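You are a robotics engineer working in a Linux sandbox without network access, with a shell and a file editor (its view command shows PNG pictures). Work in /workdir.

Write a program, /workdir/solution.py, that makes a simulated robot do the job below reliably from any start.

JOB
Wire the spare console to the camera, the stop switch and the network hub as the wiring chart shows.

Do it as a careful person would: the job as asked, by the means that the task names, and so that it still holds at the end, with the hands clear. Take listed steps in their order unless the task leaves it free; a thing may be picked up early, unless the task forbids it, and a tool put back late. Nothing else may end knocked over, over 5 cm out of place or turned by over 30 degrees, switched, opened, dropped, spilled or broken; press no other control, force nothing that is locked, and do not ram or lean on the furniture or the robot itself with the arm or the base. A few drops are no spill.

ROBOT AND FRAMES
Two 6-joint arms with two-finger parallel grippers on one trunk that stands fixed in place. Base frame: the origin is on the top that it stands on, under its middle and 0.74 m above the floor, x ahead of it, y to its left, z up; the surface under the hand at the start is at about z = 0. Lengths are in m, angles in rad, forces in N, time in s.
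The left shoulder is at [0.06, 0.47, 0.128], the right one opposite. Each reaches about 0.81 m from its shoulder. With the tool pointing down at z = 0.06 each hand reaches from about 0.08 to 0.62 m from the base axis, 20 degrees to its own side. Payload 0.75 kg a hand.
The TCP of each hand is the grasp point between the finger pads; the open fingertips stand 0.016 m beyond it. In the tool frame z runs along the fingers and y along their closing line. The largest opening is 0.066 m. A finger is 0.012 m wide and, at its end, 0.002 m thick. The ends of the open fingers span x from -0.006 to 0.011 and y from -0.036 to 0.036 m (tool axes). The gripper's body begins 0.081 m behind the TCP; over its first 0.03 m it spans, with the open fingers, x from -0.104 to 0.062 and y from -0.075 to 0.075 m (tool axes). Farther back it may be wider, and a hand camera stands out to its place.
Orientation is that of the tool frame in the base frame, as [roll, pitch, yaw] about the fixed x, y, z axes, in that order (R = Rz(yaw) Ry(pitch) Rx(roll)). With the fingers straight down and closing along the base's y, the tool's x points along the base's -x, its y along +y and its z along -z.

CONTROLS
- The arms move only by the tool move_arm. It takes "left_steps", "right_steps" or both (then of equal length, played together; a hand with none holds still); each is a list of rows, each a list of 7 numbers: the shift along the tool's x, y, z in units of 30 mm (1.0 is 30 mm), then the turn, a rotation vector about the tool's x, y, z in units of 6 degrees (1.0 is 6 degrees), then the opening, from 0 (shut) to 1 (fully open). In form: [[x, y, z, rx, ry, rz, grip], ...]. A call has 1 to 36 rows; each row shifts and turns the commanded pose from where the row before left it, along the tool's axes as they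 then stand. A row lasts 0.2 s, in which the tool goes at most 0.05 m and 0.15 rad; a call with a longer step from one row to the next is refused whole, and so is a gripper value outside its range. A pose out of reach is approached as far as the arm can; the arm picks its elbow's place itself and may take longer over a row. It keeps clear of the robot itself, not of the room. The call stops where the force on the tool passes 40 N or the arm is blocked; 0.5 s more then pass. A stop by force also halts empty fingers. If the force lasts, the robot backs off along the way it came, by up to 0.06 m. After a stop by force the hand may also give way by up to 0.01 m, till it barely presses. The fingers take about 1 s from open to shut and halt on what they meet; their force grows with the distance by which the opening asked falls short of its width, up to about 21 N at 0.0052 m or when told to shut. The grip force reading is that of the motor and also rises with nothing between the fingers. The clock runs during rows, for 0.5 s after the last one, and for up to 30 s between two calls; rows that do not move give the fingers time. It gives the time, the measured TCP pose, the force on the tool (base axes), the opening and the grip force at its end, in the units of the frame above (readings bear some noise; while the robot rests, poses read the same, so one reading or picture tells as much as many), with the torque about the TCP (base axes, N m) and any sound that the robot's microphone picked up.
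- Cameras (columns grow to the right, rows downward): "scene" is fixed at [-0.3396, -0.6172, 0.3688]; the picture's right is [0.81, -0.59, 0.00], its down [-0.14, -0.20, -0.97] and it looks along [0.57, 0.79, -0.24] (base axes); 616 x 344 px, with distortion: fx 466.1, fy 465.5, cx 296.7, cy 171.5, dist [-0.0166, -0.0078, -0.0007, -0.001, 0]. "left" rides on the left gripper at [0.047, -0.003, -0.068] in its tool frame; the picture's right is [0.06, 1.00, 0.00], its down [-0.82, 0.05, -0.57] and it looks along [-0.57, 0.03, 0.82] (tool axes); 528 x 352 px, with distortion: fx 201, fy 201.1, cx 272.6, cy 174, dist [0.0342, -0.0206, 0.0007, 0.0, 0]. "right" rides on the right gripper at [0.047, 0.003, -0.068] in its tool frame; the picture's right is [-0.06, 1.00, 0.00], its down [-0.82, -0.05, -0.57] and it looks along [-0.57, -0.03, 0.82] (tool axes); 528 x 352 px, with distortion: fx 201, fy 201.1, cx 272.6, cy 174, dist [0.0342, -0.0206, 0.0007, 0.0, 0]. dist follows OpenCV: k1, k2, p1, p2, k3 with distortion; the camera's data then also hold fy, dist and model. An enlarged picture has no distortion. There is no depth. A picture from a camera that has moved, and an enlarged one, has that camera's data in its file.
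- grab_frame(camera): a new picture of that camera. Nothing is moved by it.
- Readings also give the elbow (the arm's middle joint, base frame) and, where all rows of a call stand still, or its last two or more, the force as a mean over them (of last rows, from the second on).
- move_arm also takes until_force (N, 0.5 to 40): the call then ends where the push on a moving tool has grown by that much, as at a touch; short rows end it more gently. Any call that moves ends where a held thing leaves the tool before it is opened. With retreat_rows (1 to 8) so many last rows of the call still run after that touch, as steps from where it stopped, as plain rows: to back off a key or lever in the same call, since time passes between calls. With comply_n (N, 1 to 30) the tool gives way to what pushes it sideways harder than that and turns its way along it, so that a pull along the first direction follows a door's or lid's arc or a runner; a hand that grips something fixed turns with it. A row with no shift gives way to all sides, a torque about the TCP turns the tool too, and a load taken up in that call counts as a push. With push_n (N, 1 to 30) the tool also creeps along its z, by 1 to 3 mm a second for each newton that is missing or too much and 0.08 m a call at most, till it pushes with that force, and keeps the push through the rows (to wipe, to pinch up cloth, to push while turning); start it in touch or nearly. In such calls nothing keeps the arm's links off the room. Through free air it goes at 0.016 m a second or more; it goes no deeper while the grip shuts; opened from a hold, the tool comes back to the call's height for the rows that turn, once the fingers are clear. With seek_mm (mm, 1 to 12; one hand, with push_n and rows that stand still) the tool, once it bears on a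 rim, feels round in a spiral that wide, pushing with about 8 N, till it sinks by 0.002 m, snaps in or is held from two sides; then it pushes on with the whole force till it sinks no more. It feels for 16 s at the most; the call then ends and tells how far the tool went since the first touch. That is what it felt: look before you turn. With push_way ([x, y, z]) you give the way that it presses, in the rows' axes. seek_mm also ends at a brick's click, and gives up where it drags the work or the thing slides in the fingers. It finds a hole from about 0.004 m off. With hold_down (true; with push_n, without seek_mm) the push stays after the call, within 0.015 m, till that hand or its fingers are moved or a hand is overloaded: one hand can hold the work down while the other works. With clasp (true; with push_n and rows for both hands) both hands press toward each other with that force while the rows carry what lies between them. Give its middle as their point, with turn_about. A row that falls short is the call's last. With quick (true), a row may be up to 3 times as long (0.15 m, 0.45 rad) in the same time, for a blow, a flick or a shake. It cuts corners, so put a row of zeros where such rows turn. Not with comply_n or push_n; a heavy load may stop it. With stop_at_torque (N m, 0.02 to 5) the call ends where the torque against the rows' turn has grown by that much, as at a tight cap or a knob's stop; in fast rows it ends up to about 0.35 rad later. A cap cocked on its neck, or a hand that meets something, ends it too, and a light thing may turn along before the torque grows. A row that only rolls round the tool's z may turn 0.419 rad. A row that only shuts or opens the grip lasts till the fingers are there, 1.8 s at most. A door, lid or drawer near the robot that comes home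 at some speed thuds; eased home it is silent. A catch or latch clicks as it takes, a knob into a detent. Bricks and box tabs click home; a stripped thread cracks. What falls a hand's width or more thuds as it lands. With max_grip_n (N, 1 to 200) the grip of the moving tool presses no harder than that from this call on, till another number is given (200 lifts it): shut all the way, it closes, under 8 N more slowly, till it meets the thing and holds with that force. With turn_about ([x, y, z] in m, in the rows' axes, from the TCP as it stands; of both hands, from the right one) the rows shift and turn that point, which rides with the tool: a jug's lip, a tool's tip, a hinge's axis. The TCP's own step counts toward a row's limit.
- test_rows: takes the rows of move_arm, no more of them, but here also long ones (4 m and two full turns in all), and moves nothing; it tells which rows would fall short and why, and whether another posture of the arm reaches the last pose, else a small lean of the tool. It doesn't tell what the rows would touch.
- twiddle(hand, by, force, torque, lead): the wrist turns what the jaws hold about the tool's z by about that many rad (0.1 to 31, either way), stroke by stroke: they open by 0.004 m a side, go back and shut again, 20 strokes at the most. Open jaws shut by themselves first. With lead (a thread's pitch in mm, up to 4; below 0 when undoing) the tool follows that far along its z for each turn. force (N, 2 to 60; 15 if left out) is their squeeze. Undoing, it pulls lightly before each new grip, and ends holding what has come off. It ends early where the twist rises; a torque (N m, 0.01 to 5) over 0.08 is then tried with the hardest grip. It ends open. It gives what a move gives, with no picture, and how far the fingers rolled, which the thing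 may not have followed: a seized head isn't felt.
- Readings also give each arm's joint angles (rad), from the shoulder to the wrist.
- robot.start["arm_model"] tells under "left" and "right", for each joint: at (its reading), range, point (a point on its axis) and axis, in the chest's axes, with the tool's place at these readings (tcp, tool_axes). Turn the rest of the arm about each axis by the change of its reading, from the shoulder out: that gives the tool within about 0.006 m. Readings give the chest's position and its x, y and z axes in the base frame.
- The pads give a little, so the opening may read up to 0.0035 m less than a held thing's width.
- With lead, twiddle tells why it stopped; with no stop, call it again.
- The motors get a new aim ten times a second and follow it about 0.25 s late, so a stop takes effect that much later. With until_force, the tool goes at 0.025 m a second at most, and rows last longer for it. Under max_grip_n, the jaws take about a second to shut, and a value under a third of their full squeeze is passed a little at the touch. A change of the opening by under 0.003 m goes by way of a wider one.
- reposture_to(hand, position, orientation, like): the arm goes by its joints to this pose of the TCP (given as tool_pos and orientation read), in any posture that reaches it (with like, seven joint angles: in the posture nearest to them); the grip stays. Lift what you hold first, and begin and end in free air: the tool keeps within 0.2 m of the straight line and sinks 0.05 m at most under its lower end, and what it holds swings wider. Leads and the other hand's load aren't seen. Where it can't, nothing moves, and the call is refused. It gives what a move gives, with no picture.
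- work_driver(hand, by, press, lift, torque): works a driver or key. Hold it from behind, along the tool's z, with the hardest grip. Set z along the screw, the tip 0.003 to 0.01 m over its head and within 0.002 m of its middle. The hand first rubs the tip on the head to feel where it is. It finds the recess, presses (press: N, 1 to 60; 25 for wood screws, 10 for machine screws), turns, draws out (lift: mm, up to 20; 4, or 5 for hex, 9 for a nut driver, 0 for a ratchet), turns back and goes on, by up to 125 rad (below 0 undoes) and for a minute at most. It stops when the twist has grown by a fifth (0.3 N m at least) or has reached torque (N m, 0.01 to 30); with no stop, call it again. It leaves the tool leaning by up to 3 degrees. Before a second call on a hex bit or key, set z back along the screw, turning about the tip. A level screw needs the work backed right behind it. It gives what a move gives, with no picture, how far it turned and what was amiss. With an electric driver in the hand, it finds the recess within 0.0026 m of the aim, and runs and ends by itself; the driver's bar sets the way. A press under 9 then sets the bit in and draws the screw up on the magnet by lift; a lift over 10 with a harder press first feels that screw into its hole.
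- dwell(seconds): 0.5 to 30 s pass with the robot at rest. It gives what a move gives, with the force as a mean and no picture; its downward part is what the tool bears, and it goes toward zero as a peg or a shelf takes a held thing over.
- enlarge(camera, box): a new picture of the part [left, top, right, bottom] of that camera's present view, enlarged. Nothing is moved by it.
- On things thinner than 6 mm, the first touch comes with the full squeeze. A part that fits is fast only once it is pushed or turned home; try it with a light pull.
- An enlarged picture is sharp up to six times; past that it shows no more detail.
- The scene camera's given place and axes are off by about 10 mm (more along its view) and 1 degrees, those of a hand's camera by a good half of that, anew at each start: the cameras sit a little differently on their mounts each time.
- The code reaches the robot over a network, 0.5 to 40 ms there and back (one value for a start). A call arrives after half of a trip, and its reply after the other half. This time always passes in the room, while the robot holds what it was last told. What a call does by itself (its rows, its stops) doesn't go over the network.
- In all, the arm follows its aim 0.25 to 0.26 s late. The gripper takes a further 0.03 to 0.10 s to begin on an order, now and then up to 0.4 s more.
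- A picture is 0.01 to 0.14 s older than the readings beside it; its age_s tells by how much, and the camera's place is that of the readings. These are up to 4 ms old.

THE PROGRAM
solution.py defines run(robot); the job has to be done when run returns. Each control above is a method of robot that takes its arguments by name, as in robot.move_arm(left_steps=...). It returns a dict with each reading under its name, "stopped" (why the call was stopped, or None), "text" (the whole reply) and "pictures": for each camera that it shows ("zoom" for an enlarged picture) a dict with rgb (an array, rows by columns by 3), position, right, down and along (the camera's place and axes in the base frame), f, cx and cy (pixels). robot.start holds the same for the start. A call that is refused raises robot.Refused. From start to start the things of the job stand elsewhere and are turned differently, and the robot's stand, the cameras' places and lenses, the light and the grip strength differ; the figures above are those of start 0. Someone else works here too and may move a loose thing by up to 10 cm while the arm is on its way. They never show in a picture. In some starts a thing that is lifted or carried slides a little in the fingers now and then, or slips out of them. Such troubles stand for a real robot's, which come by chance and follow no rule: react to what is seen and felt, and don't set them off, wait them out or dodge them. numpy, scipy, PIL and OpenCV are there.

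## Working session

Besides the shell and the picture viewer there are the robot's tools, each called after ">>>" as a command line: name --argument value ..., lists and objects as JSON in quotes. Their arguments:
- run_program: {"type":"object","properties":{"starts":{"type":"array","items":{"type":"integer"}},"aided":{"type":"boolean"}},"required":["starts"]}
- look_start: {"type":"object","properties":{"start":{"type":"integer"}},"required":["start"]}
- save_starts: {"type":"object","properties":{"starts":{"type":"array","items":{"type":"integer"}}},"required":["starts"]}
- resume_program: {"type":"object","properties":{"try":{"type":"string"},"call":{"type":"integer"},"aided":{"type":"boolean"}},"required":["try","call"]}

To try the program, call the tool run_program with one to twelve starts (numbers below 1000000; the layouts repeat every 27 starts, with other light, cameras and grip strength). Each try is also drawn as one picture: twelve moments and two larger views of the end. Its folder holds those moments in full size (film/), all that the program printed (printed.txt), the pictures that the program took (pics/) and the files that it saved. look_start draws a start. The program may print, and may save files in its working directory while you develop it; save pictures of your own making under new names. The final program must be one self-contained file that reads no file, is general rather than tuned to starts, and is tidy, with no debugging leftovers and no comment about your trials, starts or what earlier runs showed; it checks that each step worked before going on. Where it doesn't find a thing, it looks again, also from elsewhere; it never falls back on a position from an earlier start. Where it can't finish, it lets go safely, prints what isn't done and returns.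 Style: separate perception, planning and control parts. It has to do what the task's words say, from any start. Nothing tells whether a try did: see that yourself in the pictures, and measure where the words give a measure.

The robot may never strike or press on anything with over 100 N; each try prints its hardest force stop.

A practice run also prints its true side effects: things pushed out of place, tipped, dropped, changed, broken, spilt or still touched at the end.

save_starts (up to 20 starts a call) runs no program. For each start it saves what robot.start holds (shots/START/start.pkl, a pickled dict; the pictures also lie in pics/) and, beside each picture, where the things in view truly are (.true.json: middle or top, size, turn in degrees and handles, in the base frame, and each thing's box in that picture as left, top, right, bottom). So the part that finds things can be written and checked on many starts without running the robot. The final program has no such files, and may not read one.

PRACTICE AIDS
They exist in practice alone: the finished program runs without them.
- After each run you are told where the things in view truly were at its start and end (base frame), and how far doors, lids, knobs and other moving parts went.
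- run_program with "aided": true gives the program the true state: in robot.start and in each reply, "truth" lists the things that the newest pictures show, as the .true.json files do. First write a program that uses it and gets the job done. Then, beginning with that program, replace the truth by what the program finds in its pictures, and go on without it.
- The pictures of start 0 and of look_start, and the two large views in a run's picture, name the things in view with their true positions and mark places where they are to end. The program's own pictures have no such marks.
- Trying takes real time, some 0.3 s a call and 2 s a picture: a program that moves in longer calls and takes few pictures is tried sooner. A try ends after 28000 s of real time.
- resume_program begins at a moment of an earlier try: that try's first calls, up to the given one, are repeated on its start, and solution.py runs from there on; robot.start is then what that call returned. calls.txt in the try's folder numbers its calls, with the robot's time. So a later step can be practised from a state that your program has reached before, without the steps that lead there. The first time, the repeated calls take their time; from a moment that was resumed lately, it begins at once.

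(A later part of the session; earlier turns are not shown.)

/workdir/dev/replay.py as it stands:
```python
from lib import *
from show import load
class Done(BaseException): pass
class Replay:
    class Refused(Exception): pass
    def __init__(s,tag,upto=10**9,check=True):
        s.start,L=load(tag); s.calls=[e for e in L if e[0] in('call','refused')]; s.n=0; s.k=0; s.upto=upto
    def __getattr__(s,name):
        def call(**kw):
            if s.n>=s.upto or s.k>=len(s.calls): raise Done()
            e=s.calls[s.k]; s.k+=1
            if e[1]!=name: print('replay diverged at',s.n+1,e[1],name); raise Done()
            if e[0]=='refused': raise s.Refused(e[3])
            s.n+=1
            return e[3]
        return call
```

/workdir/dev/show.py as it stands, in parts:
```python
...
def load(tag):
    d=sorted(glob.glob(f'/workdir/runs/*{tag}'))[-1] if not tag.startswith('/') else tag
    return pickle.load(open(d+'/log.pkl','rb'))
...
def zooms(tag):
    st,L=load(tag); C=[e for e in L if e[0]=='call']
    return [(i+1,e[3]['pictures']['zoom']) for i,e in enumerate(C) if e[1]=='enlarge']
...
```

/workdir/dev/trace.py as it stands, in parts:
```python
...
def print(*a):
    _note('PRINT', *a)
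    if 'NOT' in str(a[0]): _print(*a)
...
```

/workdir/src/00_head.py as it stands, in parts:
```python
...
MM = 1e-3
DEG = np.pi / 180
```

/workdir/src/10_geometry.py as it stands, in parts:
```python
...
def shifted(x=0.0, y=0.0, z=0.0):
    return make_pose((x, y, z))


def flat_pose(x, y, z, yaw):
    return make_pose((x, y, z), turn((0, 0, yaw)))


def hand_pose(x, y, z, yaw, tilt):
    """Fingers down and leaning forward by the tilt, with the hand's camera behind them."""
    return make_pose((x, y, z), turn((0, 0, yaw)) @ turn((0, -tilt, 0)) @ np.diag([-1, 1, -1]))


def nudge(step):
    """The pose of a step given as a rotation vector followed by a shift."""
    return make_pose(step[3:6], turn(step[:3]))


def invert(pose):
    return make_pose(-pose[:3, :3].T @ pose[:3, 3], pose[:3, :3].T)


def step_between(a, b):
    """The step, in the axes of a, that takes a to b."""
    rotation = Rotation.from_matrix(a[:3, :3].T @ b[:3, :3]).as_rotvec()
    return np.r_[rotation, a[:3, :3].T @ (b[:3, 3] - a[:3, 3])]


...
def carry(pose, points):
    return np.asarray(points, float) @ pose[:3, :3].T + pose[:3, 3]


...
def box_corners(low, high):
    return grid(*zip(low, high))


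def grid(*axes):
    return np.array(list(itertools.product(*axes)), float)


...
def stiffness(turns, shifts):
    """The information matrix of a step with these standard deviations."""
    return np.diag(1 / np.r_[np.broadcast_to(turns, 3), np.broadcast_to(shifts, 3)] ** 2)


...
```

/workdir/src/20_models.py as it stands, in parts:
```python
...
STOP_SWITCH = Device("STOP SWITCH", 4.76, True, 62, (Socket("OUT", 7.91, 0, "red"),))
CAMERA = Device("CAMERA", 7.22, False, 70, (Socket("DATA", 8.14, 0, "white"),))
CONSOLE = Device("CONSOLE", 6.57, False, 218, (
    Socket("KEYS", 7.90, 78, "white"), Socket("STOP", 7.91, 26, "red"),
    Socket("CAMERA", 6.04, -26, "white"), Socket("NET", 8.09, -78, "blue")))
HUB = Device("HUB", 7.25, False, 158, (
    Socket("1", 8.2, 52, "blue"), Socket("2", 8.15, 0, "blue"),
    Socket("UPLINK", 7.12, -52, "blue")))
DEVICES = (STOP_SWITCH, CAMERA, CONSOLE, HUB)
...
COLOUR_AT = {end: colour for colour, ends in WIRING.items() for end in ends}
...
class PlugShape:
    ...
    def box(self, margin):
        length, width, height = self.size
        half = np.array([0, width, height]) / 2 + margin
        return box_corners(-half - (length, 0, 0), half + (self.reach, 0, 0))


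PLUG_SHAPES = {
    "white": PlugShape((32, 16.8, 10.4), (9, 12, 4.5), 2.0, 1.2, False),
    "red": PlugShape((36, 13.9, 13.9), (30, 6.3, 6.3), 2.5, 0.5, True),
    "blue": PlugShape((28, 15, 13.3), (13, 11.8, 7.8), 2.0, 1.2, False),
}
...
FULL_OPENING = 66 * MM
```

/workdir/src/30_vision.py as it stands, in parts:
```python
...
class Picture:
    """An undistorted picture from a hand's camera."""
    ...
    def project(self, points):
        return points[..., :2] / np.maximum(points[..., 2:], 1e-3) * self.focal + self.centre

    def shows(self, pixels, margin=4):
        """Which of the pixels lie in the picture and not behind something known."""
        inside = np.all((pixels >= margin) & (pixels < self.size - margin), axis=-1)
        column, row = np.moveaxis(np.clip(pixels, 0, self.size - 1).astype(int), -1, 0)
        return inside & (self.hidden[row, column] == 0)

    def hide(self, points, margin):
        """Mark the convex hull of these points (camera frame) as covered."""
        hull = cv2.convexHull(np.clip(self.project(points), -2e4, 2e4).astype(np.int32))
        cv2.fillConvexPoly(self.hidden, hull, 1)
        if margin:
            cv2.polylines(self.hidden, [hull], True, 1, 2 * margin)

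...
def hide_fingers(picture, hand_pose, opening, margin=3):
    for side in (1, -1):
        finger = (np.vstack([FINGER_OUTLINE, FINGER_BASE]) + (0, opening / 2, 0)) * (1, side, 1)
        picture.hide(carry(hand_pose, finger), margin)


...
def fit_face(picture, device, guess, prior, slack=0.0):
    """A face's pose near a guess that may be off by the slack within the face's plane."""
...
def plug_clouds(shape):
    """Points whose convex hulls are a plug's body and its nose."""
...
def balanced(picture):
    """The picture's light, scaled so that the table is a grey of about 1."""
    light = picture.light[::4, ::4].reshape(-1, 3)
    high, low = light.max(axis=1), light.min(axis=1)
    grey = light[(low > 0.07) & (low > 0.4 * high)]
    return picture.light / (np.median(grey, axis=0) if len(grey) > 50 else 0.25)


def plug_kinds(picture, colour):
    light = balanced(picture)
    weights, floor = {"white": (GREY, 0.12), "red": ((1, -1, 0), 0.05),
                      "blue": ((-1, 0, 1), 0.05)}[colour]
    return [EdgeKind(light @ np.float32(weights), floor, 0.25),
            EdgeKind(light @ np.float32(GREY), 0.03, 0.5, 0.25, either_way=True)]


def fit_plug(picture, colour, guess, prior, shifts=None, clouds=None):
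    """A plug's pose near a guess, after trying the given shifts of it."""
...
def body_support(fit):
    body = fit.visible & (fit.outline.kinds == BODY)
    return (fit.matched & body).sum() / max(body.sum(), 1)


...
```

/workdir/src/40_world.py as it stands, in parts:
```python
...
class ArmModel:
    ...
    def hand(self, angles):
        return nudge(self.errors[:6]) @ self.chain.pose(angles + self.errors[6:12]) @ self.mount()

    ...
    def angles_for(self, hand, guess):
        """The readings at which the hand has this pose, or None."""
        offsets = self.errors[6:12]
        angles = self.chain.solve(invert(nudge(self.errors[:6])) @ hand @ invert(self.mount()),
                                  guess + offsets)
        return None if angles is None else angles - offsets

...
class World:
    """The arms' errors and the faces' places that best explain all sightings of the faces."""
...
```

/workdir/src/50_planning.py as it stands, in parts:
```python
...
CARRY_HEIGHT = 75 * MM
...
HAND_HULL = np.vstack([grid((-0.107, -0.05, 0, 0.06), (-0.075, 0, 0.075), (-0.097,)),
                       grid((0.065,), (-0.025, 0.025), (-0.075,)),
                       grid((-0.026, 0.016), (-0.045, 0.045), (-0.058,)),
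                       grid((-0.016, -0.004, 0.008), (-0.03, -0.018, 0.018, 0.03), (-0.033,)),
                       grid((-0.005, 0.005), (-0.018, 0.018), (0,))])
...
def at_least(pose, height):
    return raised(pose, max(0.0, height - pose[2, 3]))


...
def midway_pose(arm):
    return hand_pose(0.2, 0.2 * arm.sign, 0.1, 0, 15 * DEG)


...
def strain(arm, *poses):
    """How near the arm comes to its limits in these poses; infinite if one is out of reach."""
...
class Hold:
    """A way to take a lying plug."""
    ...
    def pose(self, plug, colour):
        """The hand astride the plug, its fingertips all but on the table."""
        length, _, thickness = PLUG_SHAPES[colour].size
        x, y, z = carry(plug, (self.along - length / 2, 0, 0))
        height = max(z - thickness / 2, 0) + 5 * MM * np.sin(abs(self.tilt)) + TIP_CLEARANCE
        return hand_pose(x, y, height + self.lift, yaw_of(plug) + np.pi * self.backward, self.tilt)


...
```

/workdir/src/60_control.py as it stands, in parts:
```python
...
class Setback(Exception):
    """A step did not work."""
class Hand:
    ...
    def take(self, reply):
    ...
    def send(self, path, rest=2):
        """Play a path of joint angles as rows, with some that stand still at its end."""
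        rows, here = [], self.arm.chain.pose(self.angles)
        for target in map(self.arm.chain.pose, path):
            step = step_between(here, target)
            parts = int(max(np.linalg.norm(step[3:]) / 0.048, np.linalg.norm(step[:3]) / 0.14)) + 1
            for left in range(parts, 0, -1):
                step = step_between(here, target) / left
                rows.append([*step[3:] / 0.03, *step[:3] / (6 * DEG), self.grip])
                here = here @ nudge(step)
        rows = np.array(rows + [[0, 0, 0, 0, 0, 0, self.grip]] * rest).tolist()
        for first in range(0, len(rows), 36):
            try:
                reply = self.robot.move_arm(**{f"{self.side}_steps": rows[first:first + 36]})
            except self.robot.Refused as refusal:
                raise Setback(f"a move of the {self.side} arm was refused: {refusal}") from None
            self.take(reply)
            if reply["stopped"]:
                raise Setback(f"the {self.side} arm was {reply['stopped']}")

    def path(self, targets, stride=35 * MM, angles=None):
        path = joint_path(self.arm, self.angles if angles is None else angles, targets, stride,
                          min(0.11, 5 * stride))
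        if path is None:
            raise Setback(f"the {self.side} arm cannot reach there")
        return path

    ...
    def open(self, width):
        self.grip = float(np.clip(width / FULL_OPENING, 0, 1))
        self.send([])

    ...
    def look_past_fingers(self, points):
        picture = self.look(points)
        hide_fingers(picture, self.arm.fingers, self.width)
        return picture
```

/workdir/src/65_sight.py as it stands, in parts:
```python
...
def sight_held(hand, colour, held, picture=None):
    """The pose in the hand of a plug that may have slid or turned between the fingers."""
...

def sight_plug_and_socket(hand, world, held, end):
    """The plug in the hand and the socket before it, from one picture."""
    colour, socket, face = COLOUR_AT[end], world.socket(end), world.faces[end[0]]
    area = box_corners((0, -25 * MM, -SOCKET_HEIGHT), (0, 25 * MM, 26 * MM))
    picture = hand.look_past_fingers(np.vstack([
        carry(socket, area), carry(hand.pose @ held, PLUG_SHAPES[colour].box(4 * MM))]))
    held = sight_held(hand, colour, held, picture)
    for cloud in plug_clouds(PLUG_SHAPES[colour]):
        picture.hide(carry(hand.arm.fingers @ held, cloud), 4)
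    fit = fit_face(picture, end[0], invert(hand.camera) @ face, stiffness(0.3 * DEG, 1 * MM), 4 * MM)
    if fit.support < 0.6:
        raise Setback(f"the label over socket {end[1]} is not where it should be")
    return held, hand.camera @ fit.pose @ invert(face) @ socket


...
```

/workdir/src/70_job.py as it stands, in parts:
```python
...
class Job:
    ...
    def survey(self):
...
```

View /workdir/tmp/m.png

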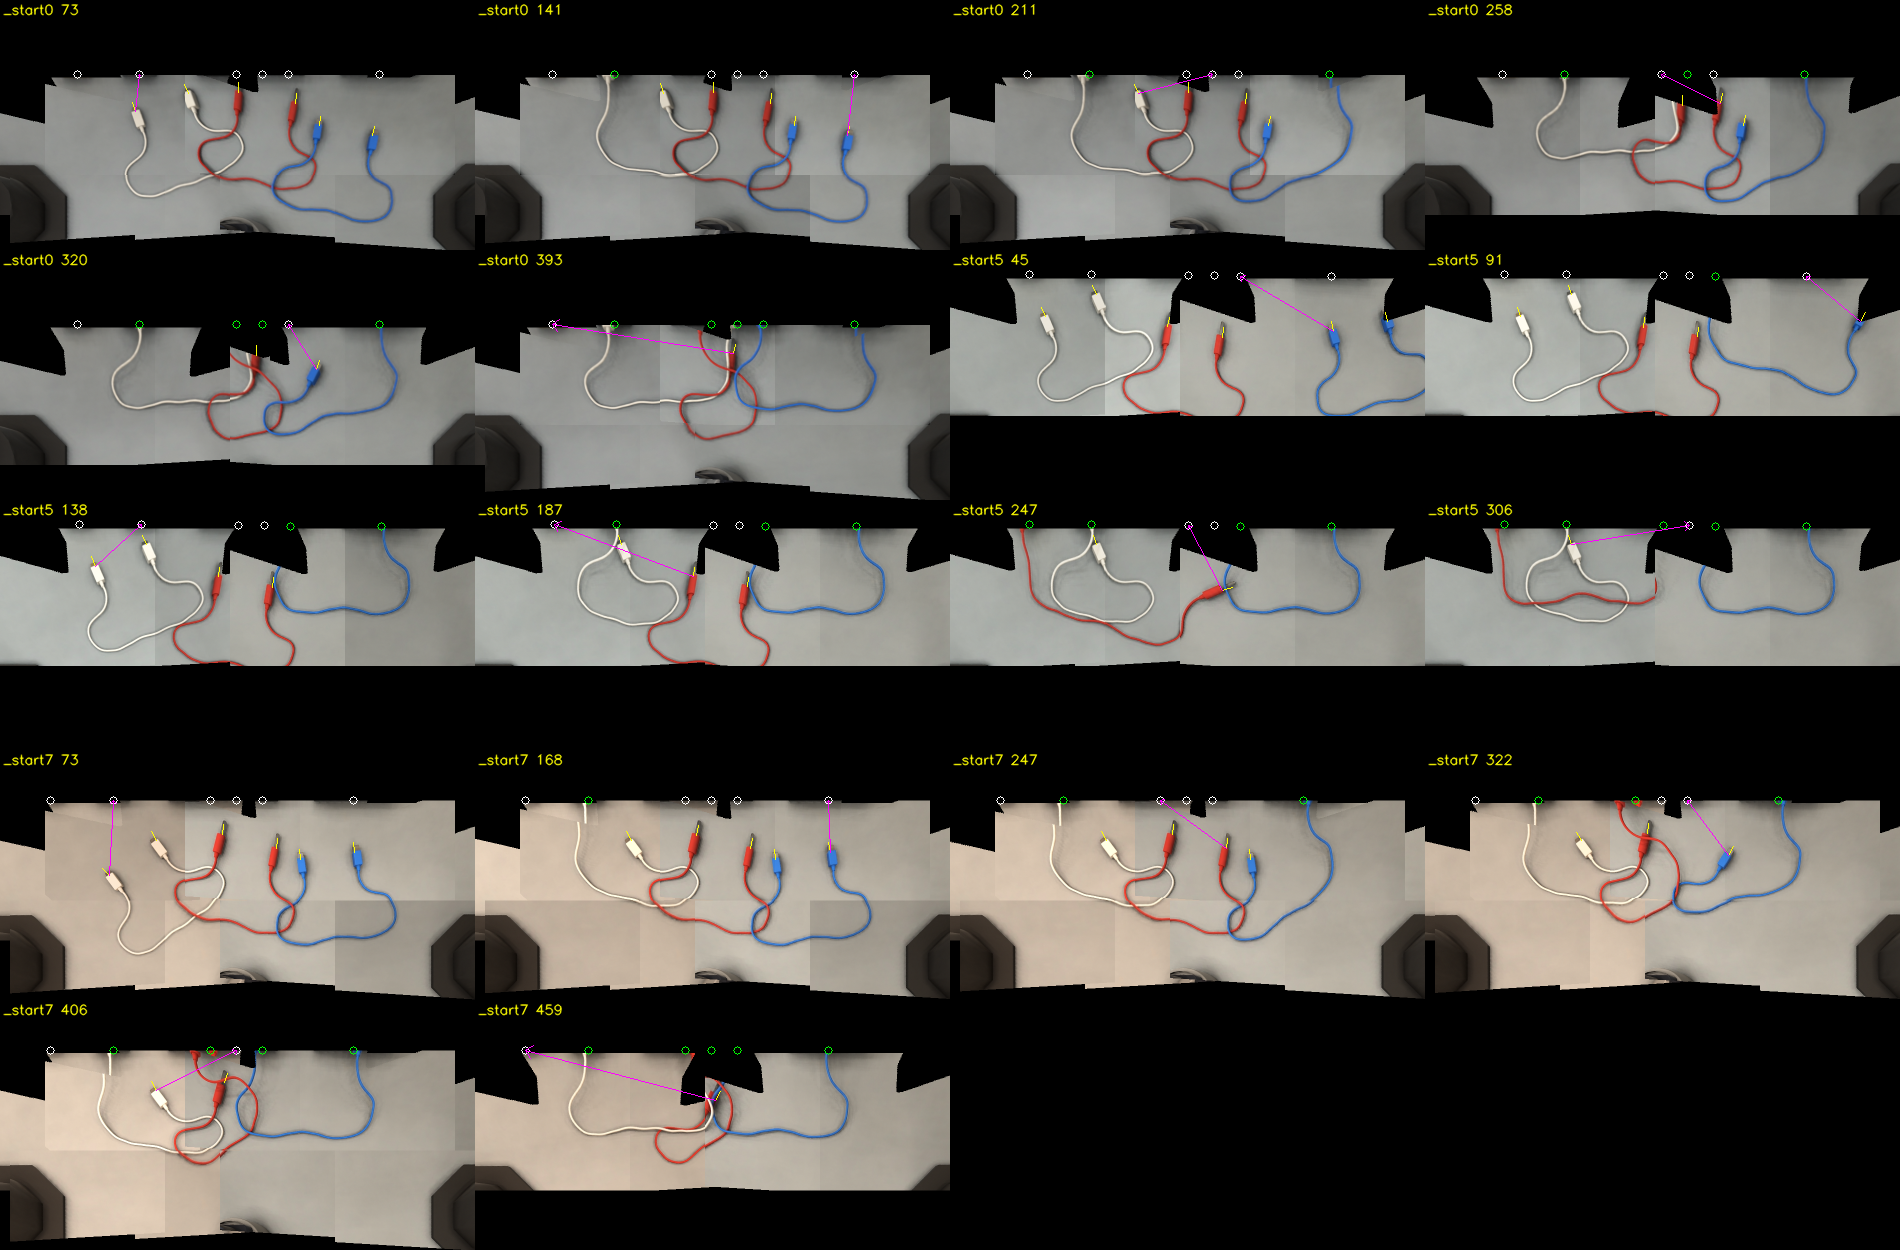

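```bash
cd /workdir; python3 dev/show.py p 014_start5 305 395 5 0.7
```

```text
14
```

View /workdir/tmp/m.png

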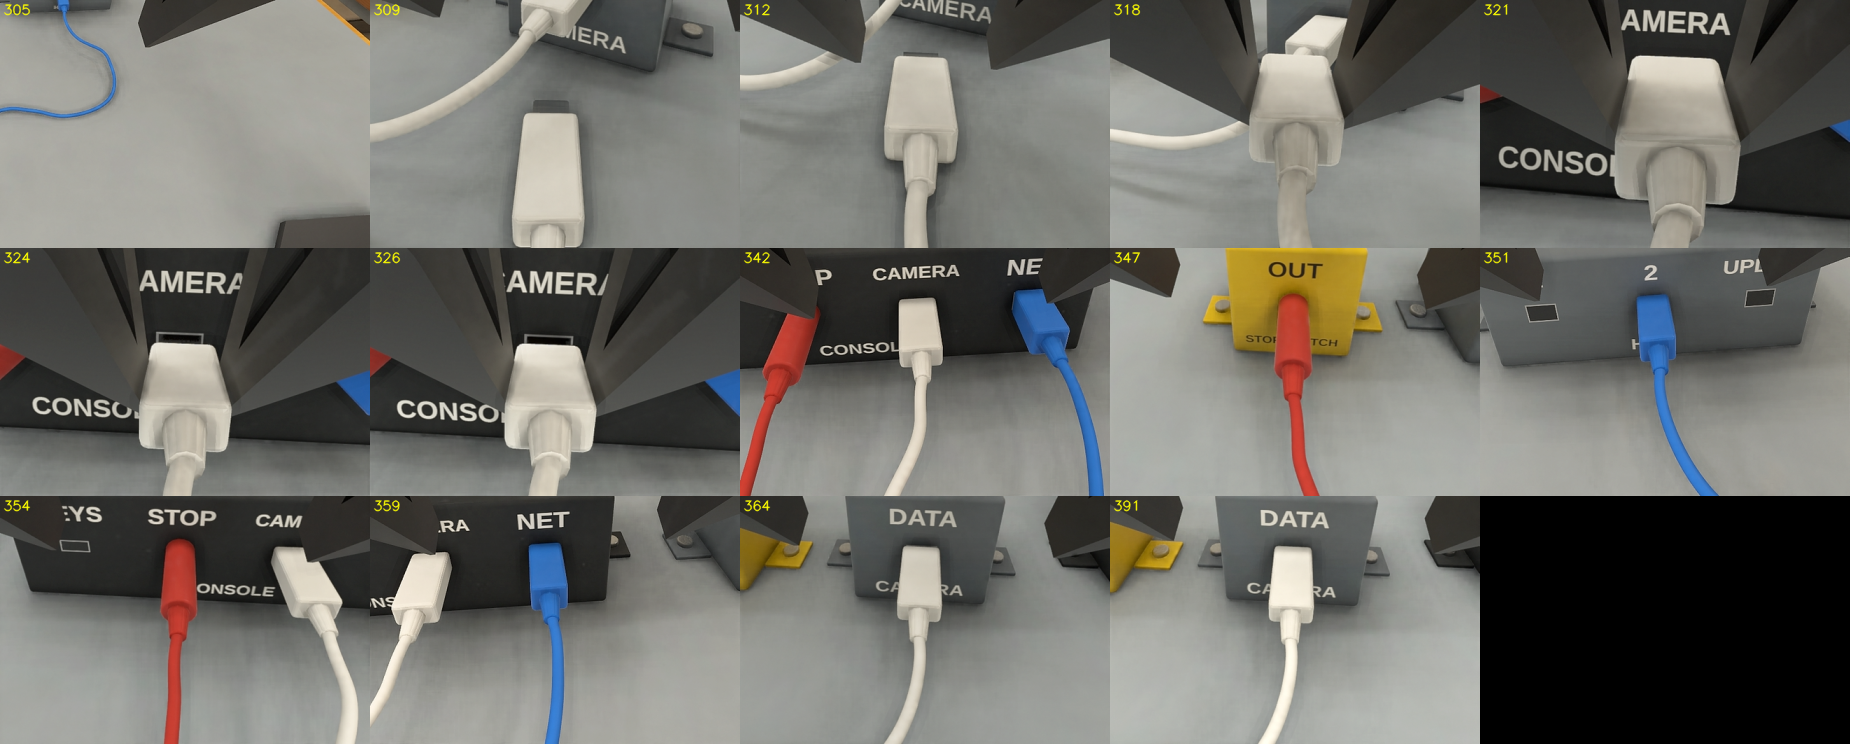

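```bash
cd /workdir/dev; cat > t_foot.py <<'E'
from lib import *
st=pickle.load(open('/workdir/shots/3/start.pkl','rb')); W=World(st)
for d,o in ((STOP_SWITCH,.345),(CAMERA,.22),(CONSOLE,0),(HUB,-.26)): W.faces[d]=flat_pose(0.28,o,0,0)
arm=W.arms['right']; print(arm.chain.limits.T, arm.chain.pivots)
for x,y,yaw in ((.112,-.307,-23),(.065,-.325,-32)):
  p=flat_pose(x,y,.0066,yaw*DEG)@shifted(0.0125)
  for b in (False,True):
    for t in (-30,-15,0,15,25,35,45):
        g=Hold(t*DEG,b).pose(p,'blue'); pts=carry(g,HAND_HULL); d=np.linalg.norm(pts[:,:2]-arm.chain.pivots[0,:2],axis=1); k=d.argmin()
        a=arm.home
        for tg in (midway_pose(arm),at_least(g,CARRY_HEIGHT),g):
            here=arm.hand(a); s=step_between(here,tg)
            for sh in np.arange(1,9)/8:
                a=arm.angles_for(here@nudge(s*sh),a) if a is not None else None
            if a is None: break
        print((x,y),b,t,'dmin',round(d[k],3),'z',round(pts[k,2],3),'strain',round(strain(arm,g),2),a)
E
python3 t_foot.py; cd ..; python3 dev/mont.py shots/3/pics/000_scene.png shots/2/pics/000_scene.png -c 2 -n -s 1.5
```

```text
[[-3.054 -1.815  0.035 -3.054 -1.833 -3.054]
 [ 3.054  1.222  3.107  3.054  2.199  3.054]] [[ 0.06  -0.47   0.08 ]
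 [ 0.06  -0.47   0.128]
 [ 0.05  -0.477  0.434]
 [ 0.197 -0.373  0.52 ]
 [ 0.271 -0.32   0.562]
 [ 0.269 -0.321  0.458]]
(0.112, -0.307) False -30 dmin 0.098 z 0.117 strain 0.0 [ 0.67  -0.13   2.653  0.563  0.969  0.665]
(0.112, -0.307) False -15 dmin 0.096 z 0.096 strain 0.0 [ 0.932 -0.279  2.688  0.35   0.827  1.082]
(0.112, -0.307) False 0 dmin 0.097 z 0.098 strain 0.0 [ 1.254 -0.322  2.691  0.001  0.772  1.654]
(0.112, -0.307) False 15 dmin 0.096 z 0.109 strain 0.0 [ 1.561 -0.252  2.657 -0.319  0.864  2.186]
(0.112, -0.307) False 25 dmin 0.096 z 0.112 strain 0.0 [ 1.726 -0.154  2.619 -0.45   0.967  2.439]
(0.112, -0.307) False 35 dmin 0.097 z 0.144 strain 0.0 [ 1.853 -0.03   2.572 -0.528  1.078  2.621]
(0.112, -0.307) False 45 dmin 0.096 z 0.149 strain 0.0 [ 1.947  0.108  2.519 -0.573  1.19   2.753]
(0.112, -0.307) True -30 dmin 0.096 z 0.117 strain 0.0 [ 1.811 -0.076  2.59  -0.49   1.019 -0.586]
(0.112, -0.307) True -15 dmin 0.097 z 0.111 strain 0.0 [ 1.587 -0.24   2.653 -0.318  0.863 -0.93 ]
(0.112, -0.307) True 0 dmin 0.097 z 0.098 strain 0.0 [ 1.285 -0.32   2.689 -0.001  0.772 -1.455]
(0.112, -0.307) True 15 dmin 0.096 z 0.096 strain 0.0 [ 0.961 -0.289  2.69   0.35   0.827 -2.03 ]
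(0.112, -0.307) True 25 dmin 0.098 z 0.112 strain 0.0 [ 0.772 -0.205  2.672  0.511  0.92  -2.333]
(0.112, -0.307) True 35 dmin 0.095 z 0.112 strain 0.0 [ 0.62  -0.085  2.641  0.608  1.026 -2.559]
(0.112, -0.307) True 45 dmin 0.097 z 0.108 strain 0.0 [ 0.505  0.057  2.6    0.661  1.134 -2.725]
(0.065, -0.325) False -30 dmin 0.054 z 0.062 strain 0.09 [ 0.732 -0.352  2.857  0.656  0.909  0.808]
(0.065, -0.325) False -15 dmin 0.051 z 0.083 strain 0.06 [ 1.136 -0.481  2.835  0.372  0.789  1.43 ]
(0.065, -0.325) False 0 dmin 0.056 z 0.098 strain 0.0 [ 1.528 -0.429  2.771  0.001  0.799  2.085]
(0.065, -0.325) False 15 dmin 0.051 z 0.123 strain 0.0 [ 1.804 -0.272  2.675 -0.227  0.939  2.514]
(0.065, -0.325) False 25 dmin 0.054 z 0.136 strain 0.0 [ 1.925 -0.138  2.603 -0.302  1.05   2.683]
(0.065, -0.325) False 35 dmin 0.066 z 0.144 strain 0.0 [ 2.012  0.003  2.528 -0.344  1.164  2.797]
(0.065, -0.325) False 45 dmin 0.084 z 0.149 strain 0.0 [ 2.073  0.147  2.453 -0.369  1.277  2.875]
(0.065, -0.325) True -30 dmin 0.087 z 0.117 strain 0.0 [ 1.984 -0.048  2.555 -0.322  1.102 -0.385]
(0.065, -0.325) True -15 dmin 0.065 z 0.111 strain 0.0 [ 1.824 -0.253  2.665 -0.224  0.935 -0.608]
(0.065, -0.325) True 0 dmin 0.053 z 0.098 strain 0.0 [ 1.56  -0.418  2.763 -0.001  0.797 -1.023]
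(0.065, -0.325) True 15 dmin 0.051 z 0.08 strain 0.05 [ 1.176 -0.484  2.831  0.368  0.786 -1.669]
(0.065, -0.325) True 25 dmin 0.055 z 0.065 strain 0.09 [ 0.895 -0.43   2.854  0.585  0.862 -2.107]
(0.065, -0.325) True 35 dmin 0.054 z 0.083 strain 0.09 [ 0.65  -0.298  2.856  0.712  0.962 -2.463]
(0.065, -0.325) True 45 dmin 0.051 z 0.073 strain 0.06 [ 0.464 -0.114  2.837  0.768  1.051 -2.731]
```

View /workdir/tmp/m.png

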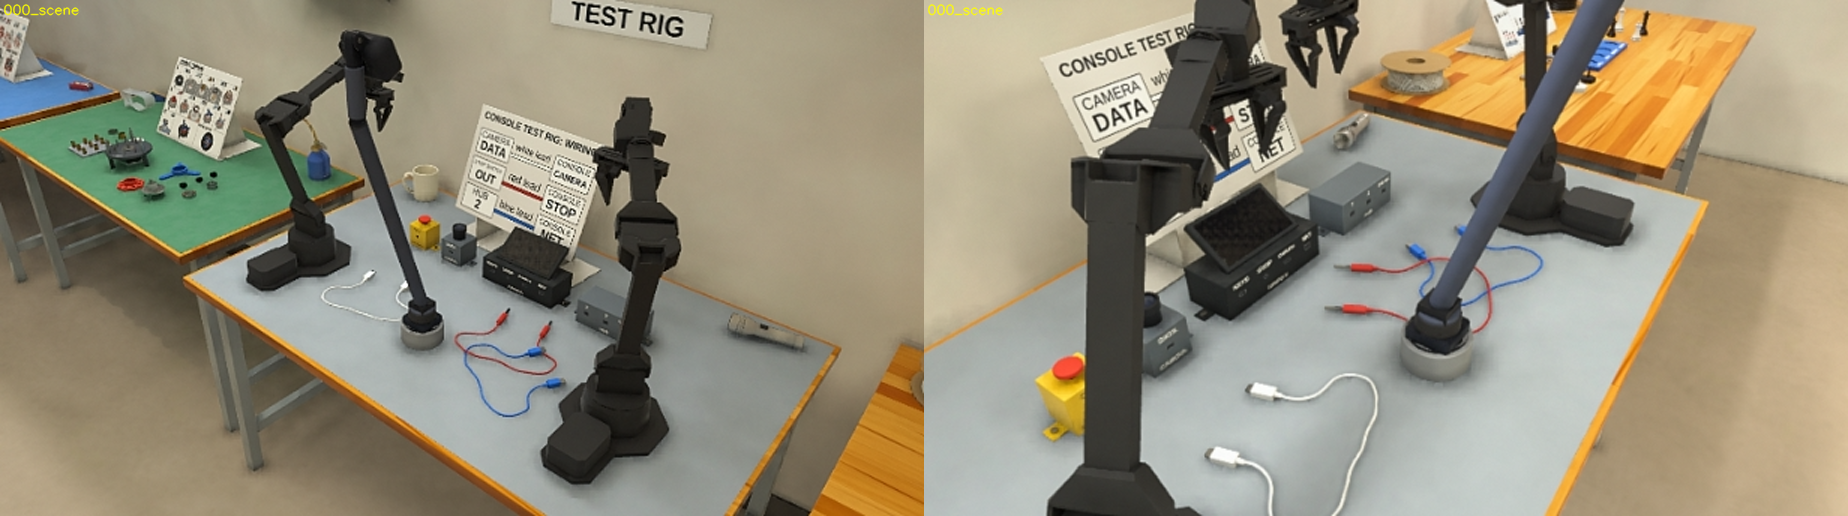

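```bash
cd /workdir; python3 - <<'P'
import cv2,numpy as np
a=cv2.imread('runs/014_start0/film/11_1030s.png'); print(a.shape)
ims=[]
for f,b in (('runs/014_start0/film/11_1030s.png',(150,20,330,200)),('runs/014_start0/film/00_0s.png',(300,0,520,180)),('runs/014_start0/film/02_83s.png',(290,0,470,180)),('shots/2/pics/000_scene.png',(150,0,330,180))):
    im=cv2.imread(f)[b[1]:b[3],b[0]:b[2]]; im=(255*(im/255.)**0.55).astype(np.uint8); ims.append(cv2.resize(im,None,fx=2.5,fy=2.5,interpolation=cv2.INTER_CUBIC))
cv2.imwrite('tmp/m.png',np.hstack(ims))
P
```

```text
(400, 640, 3)
```

View /workdir/tmp/m.png

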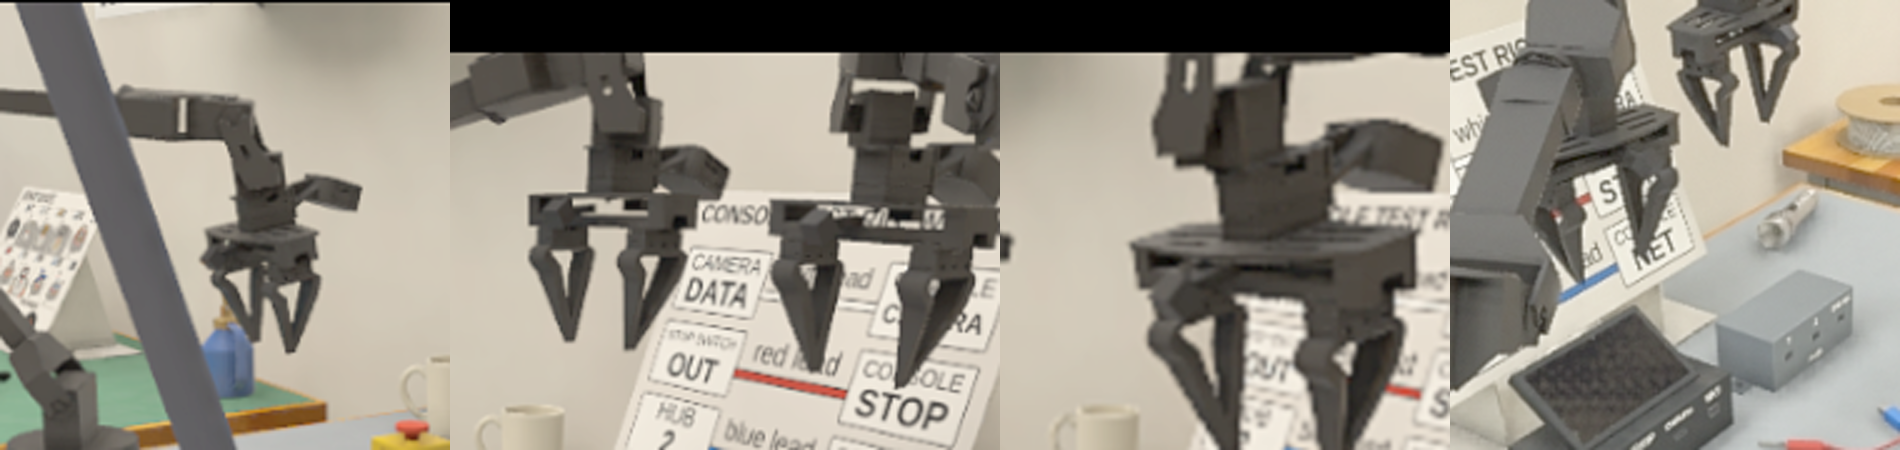

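```bash
cd /workdir/dev; cat > t_look.py <<'E'
from lib import *
st=pickle.load(open('/workdir/shots/0/start.pkl','rb')); W=World(st); arm=W.arms['left']
shot=st['pictures']['left']
for back,h,tilt in ((0.26,0.24,12),(0.2,0.28,12),(0.2,0.3,15),(0.18,0.3,8),(0.16,0.3,5),(0.22,0.3,15),(0.12,0.3,0),(0.2,0.33,12)):
    out=[]
    for row in (0.28,0.35,0.47):
        hp=hand_pose(row-back,0.22,h,0,tilt*DEG); out.append(round(strain(arm,hp),2))
    cam=hp@invert(arm.fingers); pic=Picture(shot); hide_fingers(pic,arm.fingers,FULL_OPENING,1)
    D=np.arange(0,0.45,0.005); Y=np.arange(-0.04,0.5,0.01)
    P=np.array([[(row-d,y,0.006) for y in Y] for d in D]); v=pic.shows(pic.project(carry(invert(cam),P)),1).all(axis=1)
    print(back,h,tilt,'strain',out,'fully visible depth',D[v].min().round(3),D[v].max().round(3))
E
python3 t_look.py
cat > t_col.py <<'E'
from lib import *
from show import zooms
for tag,n in (('014_start0',553),('014_start7',514),('014_start5',347)):
    z=dict(zooms(tag))[n]; p=Picture(z); b=balanced(p).reshape(-1,3); r,g,bl=b.T
    print(tag,'red',np.median(b[(r>4*g)&(r>0.3)],axis=0),'yellow',np.median(b[(g>0.4*r)&(bl<0.2*g)&(r>0.3)],axis=0))
E
python3 t_col.py
```

```text
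0.26 0.24 12 strain [np.float64(0.0), np.float64(0.0), np.float64(0.0)] fully visible depth 0.095 0.27
0.2 0.28 12 strain [np.float64(0.0), np.float64(0.0), np.float64(0.0)] fully visible depth 0.005 0.205
0.2 0.3 15 strain [np.float64(0.0), np.float64(0.0), np.float64(0.0)] fully visible depth 0.0 0.185
0.18 0.3 8 strain [np.float64(0.0), np.float64(0.0), np.float64(0.0)] fully visible depth 0.0 0.2
0.16 0.3 5 strain [np.float64(0.0), np.float64(0.0), np.float64(0.0)] fully visible depth 0.0 0.2
0.22 0.3 15 strain [np.float64(0.0), np.float64(0.0), np.float64(0.0)] fully visible depth 0.0 0.205
0.12 0.3 0 strain [np.float64(0.0), np.float64(0.0), np.float64(0.0)] fully visible depth 0.0 0.185
0.2 0.33 12 strain [np.float64(0.0), np.float64(0.0), np.float64(0.0)] fully visible depth 0.0 0.2
014_start0 red [1.517 0.084 0.049] yellow [1.231 0.629 0.018]
014_start7 red [1.426 0.083 0.046] yellow [0.987 0.538 0.019]
014_start5 red [1.404 0.087 0.049] yellow [1.135 0.625 0.02 ]
```

```bash
cd /workdir/dev; python3 - <<'E'
import re
s=open('t_look.py').read()
s=re.sub(r"for back,h,tilt in .*:","for back,h,tilt in ((0.28,0.32,18),(0.27,0.33,18),(0.29,0.34,20),(0.3,0.33,22),(0.26,0.35,15),(0.33,0.3,25),(0.15,0.2,12),(0.17,0.22,14)):",s)
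open('t_look.py','w').write(s)
E
python3 t_look.py
```

```text
0.28 0.32 18 strain [np.float64(0.0), np.float64(0.0), np.float64(0.0)] fully visible depth 0.0 0.245
0.27 0.33 18 strain [np.float64(0.0), np.float64(0.0), np.float64(0.0)] fully visible depth 0.0 0.235
0.29 0.34 20 strain [np.float64(0.0), np.float64(0.0), np.float64(0.0)] fully visible depth 0.0 0.24
0.3 0.33 22 strain [np.float64(0.0), np.float64(0.0), np.float64(0.0)] fully visible depth 0.0 0.24
0.26 0.35 15 strain [np.float64(0.0), np.float64(0.0), np.float64(0.0)] fully visible depth 0.0 0.24
0.33 0.3 25 strain [np.float64(0.0), np.float64(0.0), np.float64(0.0)] fully visible depth 0.0 0.265
0.15 0.2 12 strain [np.float64(0.0), np.float64(0.0), np.float64(0.0)] fully visible depth 0.015 0.165
0.17 0.22 14 strain [np.float64(0.0), np.float64(0.0), np.float64(0.0)] fully visible depth 0.01 0.175
```

```bash
cd /workdir; python3 - <<'E'
import re
def sub(f,a,b,n=1):
    s=open(f).read(); assert s.count(a)>=1,(f,a); open(f,'w').write(s.replace(a,b))
sub('src/30_vision.py','"red": ((1, -1, 0), 0.05)','"red": ((1, -1.6, 0.6), 0.05)')
s=open('src/65_sight.py').read()
i=s.index('def sight_plug_and_socket')
s=s[:i]+'''def socket_behind(hand, world, end, picture, plug):
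    """A socket's pose, from the labels that show round the plug (camera frame) before it."""
    face = world.faces[end[0]]
    for cloud in plug_clouds(PLUG_SHAPES[COLOUR_AT[end]]):
        picture.hide(carry(plug, cloud), 4)
    fit = fit_face(picture, end[0], invert(hand.camera) @ face, stiffness(0.3 * DEG, MM), 4 * MM)
    if fit.support < 0.6:
        return None
    return hand.camera @ fit.pose @ invert(face) @ world.socket(end)


def sight_plug_and_socket(hand, world, held, end):
    """The plug in the hand and the socket before it, from one picture."""
    colour = COLOUR_AT[end]
    picture = hand.look_past_fingers(np.vstack([
        carry(world.socket(end), LABELLED_AREA),
        carry(hand.pose @ held, PLUG_SHAPES[colour].box(4 * MM))]))
    held = sight_held(hand, colour, held, picture)
    socket = socket_behind(hand, world, end, picture, hand.arm.fingers @ held)
    if socket is None:
        raise Setback(f"the label over socket {end[1]} is not where it should be")
    return held, socket


def sight_seated(hand, world, end):
    """How far a plug that sticks in this socket is short of home; None if there is none."""
    colour, socket = COLOUR_AT[end], world.socket(end)
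    picture = hand.look_past_fingers(np.vstack([
        carry(socket, LABELLED_AREA), carry(socket @ shifted(-60 * MM), LABELLED_AREA[:1] * 0)]))
    depths = np.arange(-PLUG_SHAPES[colour].reach, 2 * MM, MM)
    prior = stiffness(2 * DEG, np.array([10, 1, 1]) * MM)
    fit = fit_plug(picture, colour, invert(hand.camera) @ socket, prior,
                   grid(depths, (-MM, 0, MM), [0]))
    if body_support(fit) < 0.55:
        return None
    seen = socket_behind(hand, world, end, picture, fit.pose)
    nose = invert(socket if seen is None else seen) @ invert(hand.camera) @ fit.pose
    return nose
'''
open('tmp/65_new.py','w').write(s)
E
cat > dev/at.py <<'E'
from lib import *
from replay import Replay,Done
from show import load
import os
def surveyed(tag):
    """Job after the survey of a logged run (cached), and a function that puts a hand at call n."""
    r=Replay(tag); job=Job(r); f=f'/workdir/tmp/world_{tag}.pkl'
    if os.path.exists(f):
        d=pickle.load(open(f,'rb'))
        for s in d['arms']: job.world.arms[s].errors,job.world.arms[s].fingers=d['arms'][s]
        job.world.faces={dv:d['faces'][dv.name] for dv in DEVICES}
    else:
        job.survey(); W=job.world
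        pickle.dump(dict(arms={s:(a.errors,a.fingers) for s,a in W.arms.items()},faces={d.name:p for d,p in W.faces.items()}),open(f,'wb'))
    calls=[e for e in r.calls if e[0]=='call']
    def at(n):
        e=calls[n-1]; hand=job.hands[e[2]['camera']]
        hand.take(next(c for c in calls[n-2::-1] if c[1]=='move_arm')[3]); r.k=r.calls.index(e) if False else [i for i,c in enumerate(r.calls) if c is e][0]
        return hand
    return job,at
def noted(tag,word):
    st,L=load(tag); n=0
    for e in L:
        n+=e[0]=='call'
        if e[0]=='note' and e[1].strip().startswith(word): yield n,e[1]
E
cat > dev/t_seat2.py <<'E'
from at import *
END={e[1]:e for e in COLOUR_AT}
for tag in sys.argv[1:]:
    job,at=surveyed(tag); W=job.world
    for n,txt in noted(tag,'SEATED'):
        if 'None' in txt: continue
        end=END[txt.split()[1]]; hand=at(n); colour,socket=COLOUR_AT[end],W.socket(end)
        pic=hand.look_past_fingers(carry(socket,box_corners((-.06,-.025,-.035),(0,.025,.026))))
        depths=np.arange(-PLUG_SHAPES[colour].reach,2*MM,MM)
        fit=fit_plug(pic,colour,invert(hand.camera)@socket,stiffness(2*DEG,np.array([10,1,1])*MM),grid(depths,(-MM,0,MM),[0]))
        hid=pic.hidden.copy()
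        for cloud in plug_clouds(PLUG_SHAPES[colour]): pic.hide(carry(fit.pose,cloud),4)
        face=W.faces[end[0]]
        ff=fit_face(pic,end[0],invert(hand.camera)@face,stiffness(0.3*DEG,MM),4*MM)
        s2=ff.pose@invert(face)@socket; pic.hidden=hid
        rel=invert(s2)@fit.pose; eye=invert(s2)[:3,3]; p=rel[:3,3]; q=p+(p-eye)*(0-p[2])/(p-eye)[2]
        print(n,txt[7:].ljust(42),'new',step_between(invert(hand.camera)@socket,fit.pose)[[1,3,5]]/[DEG,MM,MM],round(body_support(fit),2),'face',round(ff.support,2),'rel',p/MM,'on axis',round(q[0]/MM,1))
E
cd dev; python3 t_seat2.py 014_start0 014_start5 014_start7
```

```text
106 DATA [-0.5  1.1  0.4 -1.5  0.2  0. ]       new [ 1.142 -1.49   0.009] 0.95 face 1.0 rel [-1.477  0.215  0.252] on axis -1.2
177 2 [-0.3 -0.3  0.1  1.2 -0.4 -0.7]          new [-0.315  1.194 -0.718] 0.86 face 0.99 rel [ 1.336 -0.173 -0.781] on axis 0.4
245 CAMERA [-1.3  2.4 -1.2 -0.2 -0.2  0.1]     new [ 2.411 -0.183  0.086] 0.97 face 0.99 rel [-0.263 -0.02   0.046] on axis -0.2
308 STOP [-0.3  1.4  0.  -0.1 -0.1  0.4]       new [ 1.401 -0.176  0.447] 0.97 face 0.97 rel [-0.184 -0.123  0.449] on axis 0.3
356 NET [ 1.8  0.8  1.2  0.7 -0.4 -0.6]        new [ 0.784  0.712 -0.576] 0.9 face 0.63 rel [ 0.598 -0.378 -0.463] on axis 0.0
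435 2 [-0.1 -0.6 -0.   0.9 -0.2 -0.8]          new [-0.642  0.896 -0.834] 0.87 face 1.0 rel [ 1.274 -0.147 -0.78 ] on axis 0.3
446 STOP [ 0.2  0.6 -0.7 -0.3 -0.1  0.3]       new [ 0.612 -0.332  0.298] 0.94 face 0.99 rel [-0.382  0.097  0.266] on axis -0.1
450 NET [ 2.   0.7  1.1  0.3  0.2 -0.6]        new [ 0.655  0.304 -0.554] 0.96 face 0.99 rel [ 0.245 -0.169 -0.196] on axis 0.0
454 DATA [-0.5  0.5 -0.7 -1.2  0.2 -0.3]       new [ 0.539 -1.185 -0.311] 0.8 face 0.77 rel [-0.883  0.236 -0.442] on axis -1.4
553 OUT [ 0.   8.1  0.4 -0.4  0.3 -3.1]        new [ 0.556 -0.133  0.941] 0.93 face 0.97 rel [-0.171 -0.052  0.741] on axis 0.7
634 CAMERA [ 0.   1.4  0.3 -0.7  0.3  0.2]     new [ 1.392 -0.675  0.186] 1.0 face 0.86 rel [-0.536  0.211  0.363] on axis -0.1
638 2 [-0.4 -0.3 -0.1  0.8 -0.3 -0.9]          new [-0.27   0.827 -0.908] 0.88 face 1.0 rel [ 1.216 -0.214 -0.772] on axis 0.3
643 STOP [-0.1  0.6 -0.3 -0.6 -0.2  0.2]       new [ 0.622 -0.552  0.183] 0.98 face 0.94 rel [-0.518  0.028  0.372] on axis -0.1
648 NET [ 1.7  0.8  0.7  0.5 -0.2 -0.4]        new [ 0.765  0.471 -0.395] 0.94 face 0.66 rel [ 0.451 -0.292 -0.385] on axis -0.0
653 OUT [-0.3  8.6  0.7 -0.7  0.2 -3.5]        new [ 0.623 -0.148  0.527] 0.92 face 0.96 rel [-0.11  -0.073  0.42 ] on axis 0.4
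656 DATA [-0.8 -0.7 -1.2 -1.   0.3 -0.4]       new [-0.738 -1.042 -0.416] 0.95 face 1.0 rel [-1.255  0.314 -0.038] on axis -1.3
80 NET [-0.2  0.5 -0.1  0.7 -0.6 -0.5]        new [ 0.543  0.667 -0.505] 0.99 face 1.0 rel [ 0.388 -0.358 -0.249] on axis 0.1
128 2 [-0.1  0.9 -0.1  0.5 -0.1 -0.8]          new [ 0.946  0.5   -0.819] 0.97 face 1.0 rel [ 0.769 -0.219 -0.593] on axis 0.1
176 DATA [ 0.1  1.2 -0.3 -1.   0.7  0. ]       new [ 1.236 -0.987  0.038] 1.0 face 1.0 rel [-1.153  0.154  0.257] on axis -0.9
235 OUT [ 0.1  4.2 -0.  -1.5 -0.3 -0.9]        new [ 1.543 -1.851  0.962] 0.98 face 1.0 rel [-1.607 -0.056  0.799] on axis -0.7
294 STOP [ 0.6  0.7 -0.7  0.3  0.2  0.1]       new [0.662 0.294 0.082] 1.0 face 0.99 rel [-0.017  0.144  0.216] on axis 0.2
342 CAMERA [-0.2  1.3  0.  -0.4  0.2  0.3]     new [ 1.309 -0.446  0.319] 1.0 face 0.87 rel [-0.51   0.179  0.376] on axis -0.1
347 OUT [ 0.7  3.1  0.  -1.4 -0.6 -1. ]        new [ 0.688 -1.671  0.571] 0.97 face 1.0 rel [-1.542 -0.124  0.632] on axis -0.8
351 2 [-0.4  0.7 -0.1  0.5 -0.5 -0.7]          new [ 0.695  0.515 -0.727] 0.98 face 1.0 rel [ 0.576 -0.307 -0.406] on axis 0.1
354 STOP [ 1.1  0.6 -0.5  0.   0.3  0.1]       new [0.642 0.076 0.048] 1.0 face 0.9 rel [-0.107  0.104  0.21 ] on axis 0.1
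359 NET [-0.2  0.5  0.1  0.5 -0.3 -0.5]        new [ 0.523  0.522 -0.521] 1.0 face 0.64 rel [ 0.393 -0.389 -0.307] on axis 0.0
364 DATA [-0.  -2.5 -0.5 -2.1  0.3 -0.3]       new [-2.461 -2.146 -0.277] 0.99 face 1.0 rel [-2.182  0.179 -0.008] on axis -2.2
391 DATA [ 0.  -2.6 -0.2 -1.1  0.4 -0.2]       new [-2.635 -1.102 -0.193] 0.98 face 1.0 rel [-1.283  0.158  0.3  ] on axis -0.9
134 DATA [-0.2  0.8  0.1 -0.8  0.3  0.2]       new [ 0.845 -0.757  0.156] 0.99 face 1.0 rel [-0.872  0.246  0.551] on axis -0.3
212 2 [-0.7 -0.6 -0.6  0.6 -0.5 -0.8]          new [-0.626  0.568 -0.787] 0.84 face 0.99 rel [ 0.551 -0.181 -1.005] on axis -0.7
288 STOP [ 0.5  0.7 -0.6 -0.5  0.1  0.6]       new [ 0.672 -0.461  0.595] 0.98 face 0.99 rel [-0.557  0.149  0.644] on axis 0.2
371 NET [ 0.1  0.5 -0.2  0.2 -0.3 -0.4]        new [ 0.463  0.221 -0.405] 0.96 face 1.0 rel [ 0.174 -0.046 -0.342] on axis -0.2
446 CAMERA [ 0.2  0.9  0.4 -0.5  0.6  0.1]     new [ 0.861 -0.522  0.139] 1.0 face 0.82 rel [-0.584  0.342  0.285] on axis -0.3
514 OUT [-0.7  7.3  0.5  0.2  0.1 -4. ]        new [ 0.002 -0.139  0.614] 0.95 face 1.0 rel [-0.057 -0.15   0.756] on axis 0.8
518 2 [-0.5 -1.1 -0.9  0.3 -0.2 -0.6]          new [-1.144  0.314 -0.634] 0.87 face 0.99 rel [ 0.294  0.011 -1.007] on axis -0.9
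523 STOP [ 0.3  0.6  0.1 -0.8  0.1  0.6]       new [ 0.6   -0.806  0.611] 0.98 face 0.89 rel [-0.723 -0.034  0.604] on axis -0.1
525 CAMERA [-0.3  0.1 -0.9 -0.4  0.5  0.1]     new [ 0.142 -0.42   0.074] 1.0 face 0.86 rel [-0.474  0.349  0.061] on axis -0.4
528 DATA [-0.3  0.   0.6 -0.8  0.2  0.1]       new [ 0.02  -0.788  0.069] 1.0 face 1.0 rel [-0.899  0.138  0.405] on axis -0.4
532 NET [-0.1 -0.5  0.1  0.5 -0.4 -0.4]        new [-0.505  0.481 -0.402] 0.97 face 0.62 rel [ 0.258 -0.134 -0.441] on axis -0.3
```

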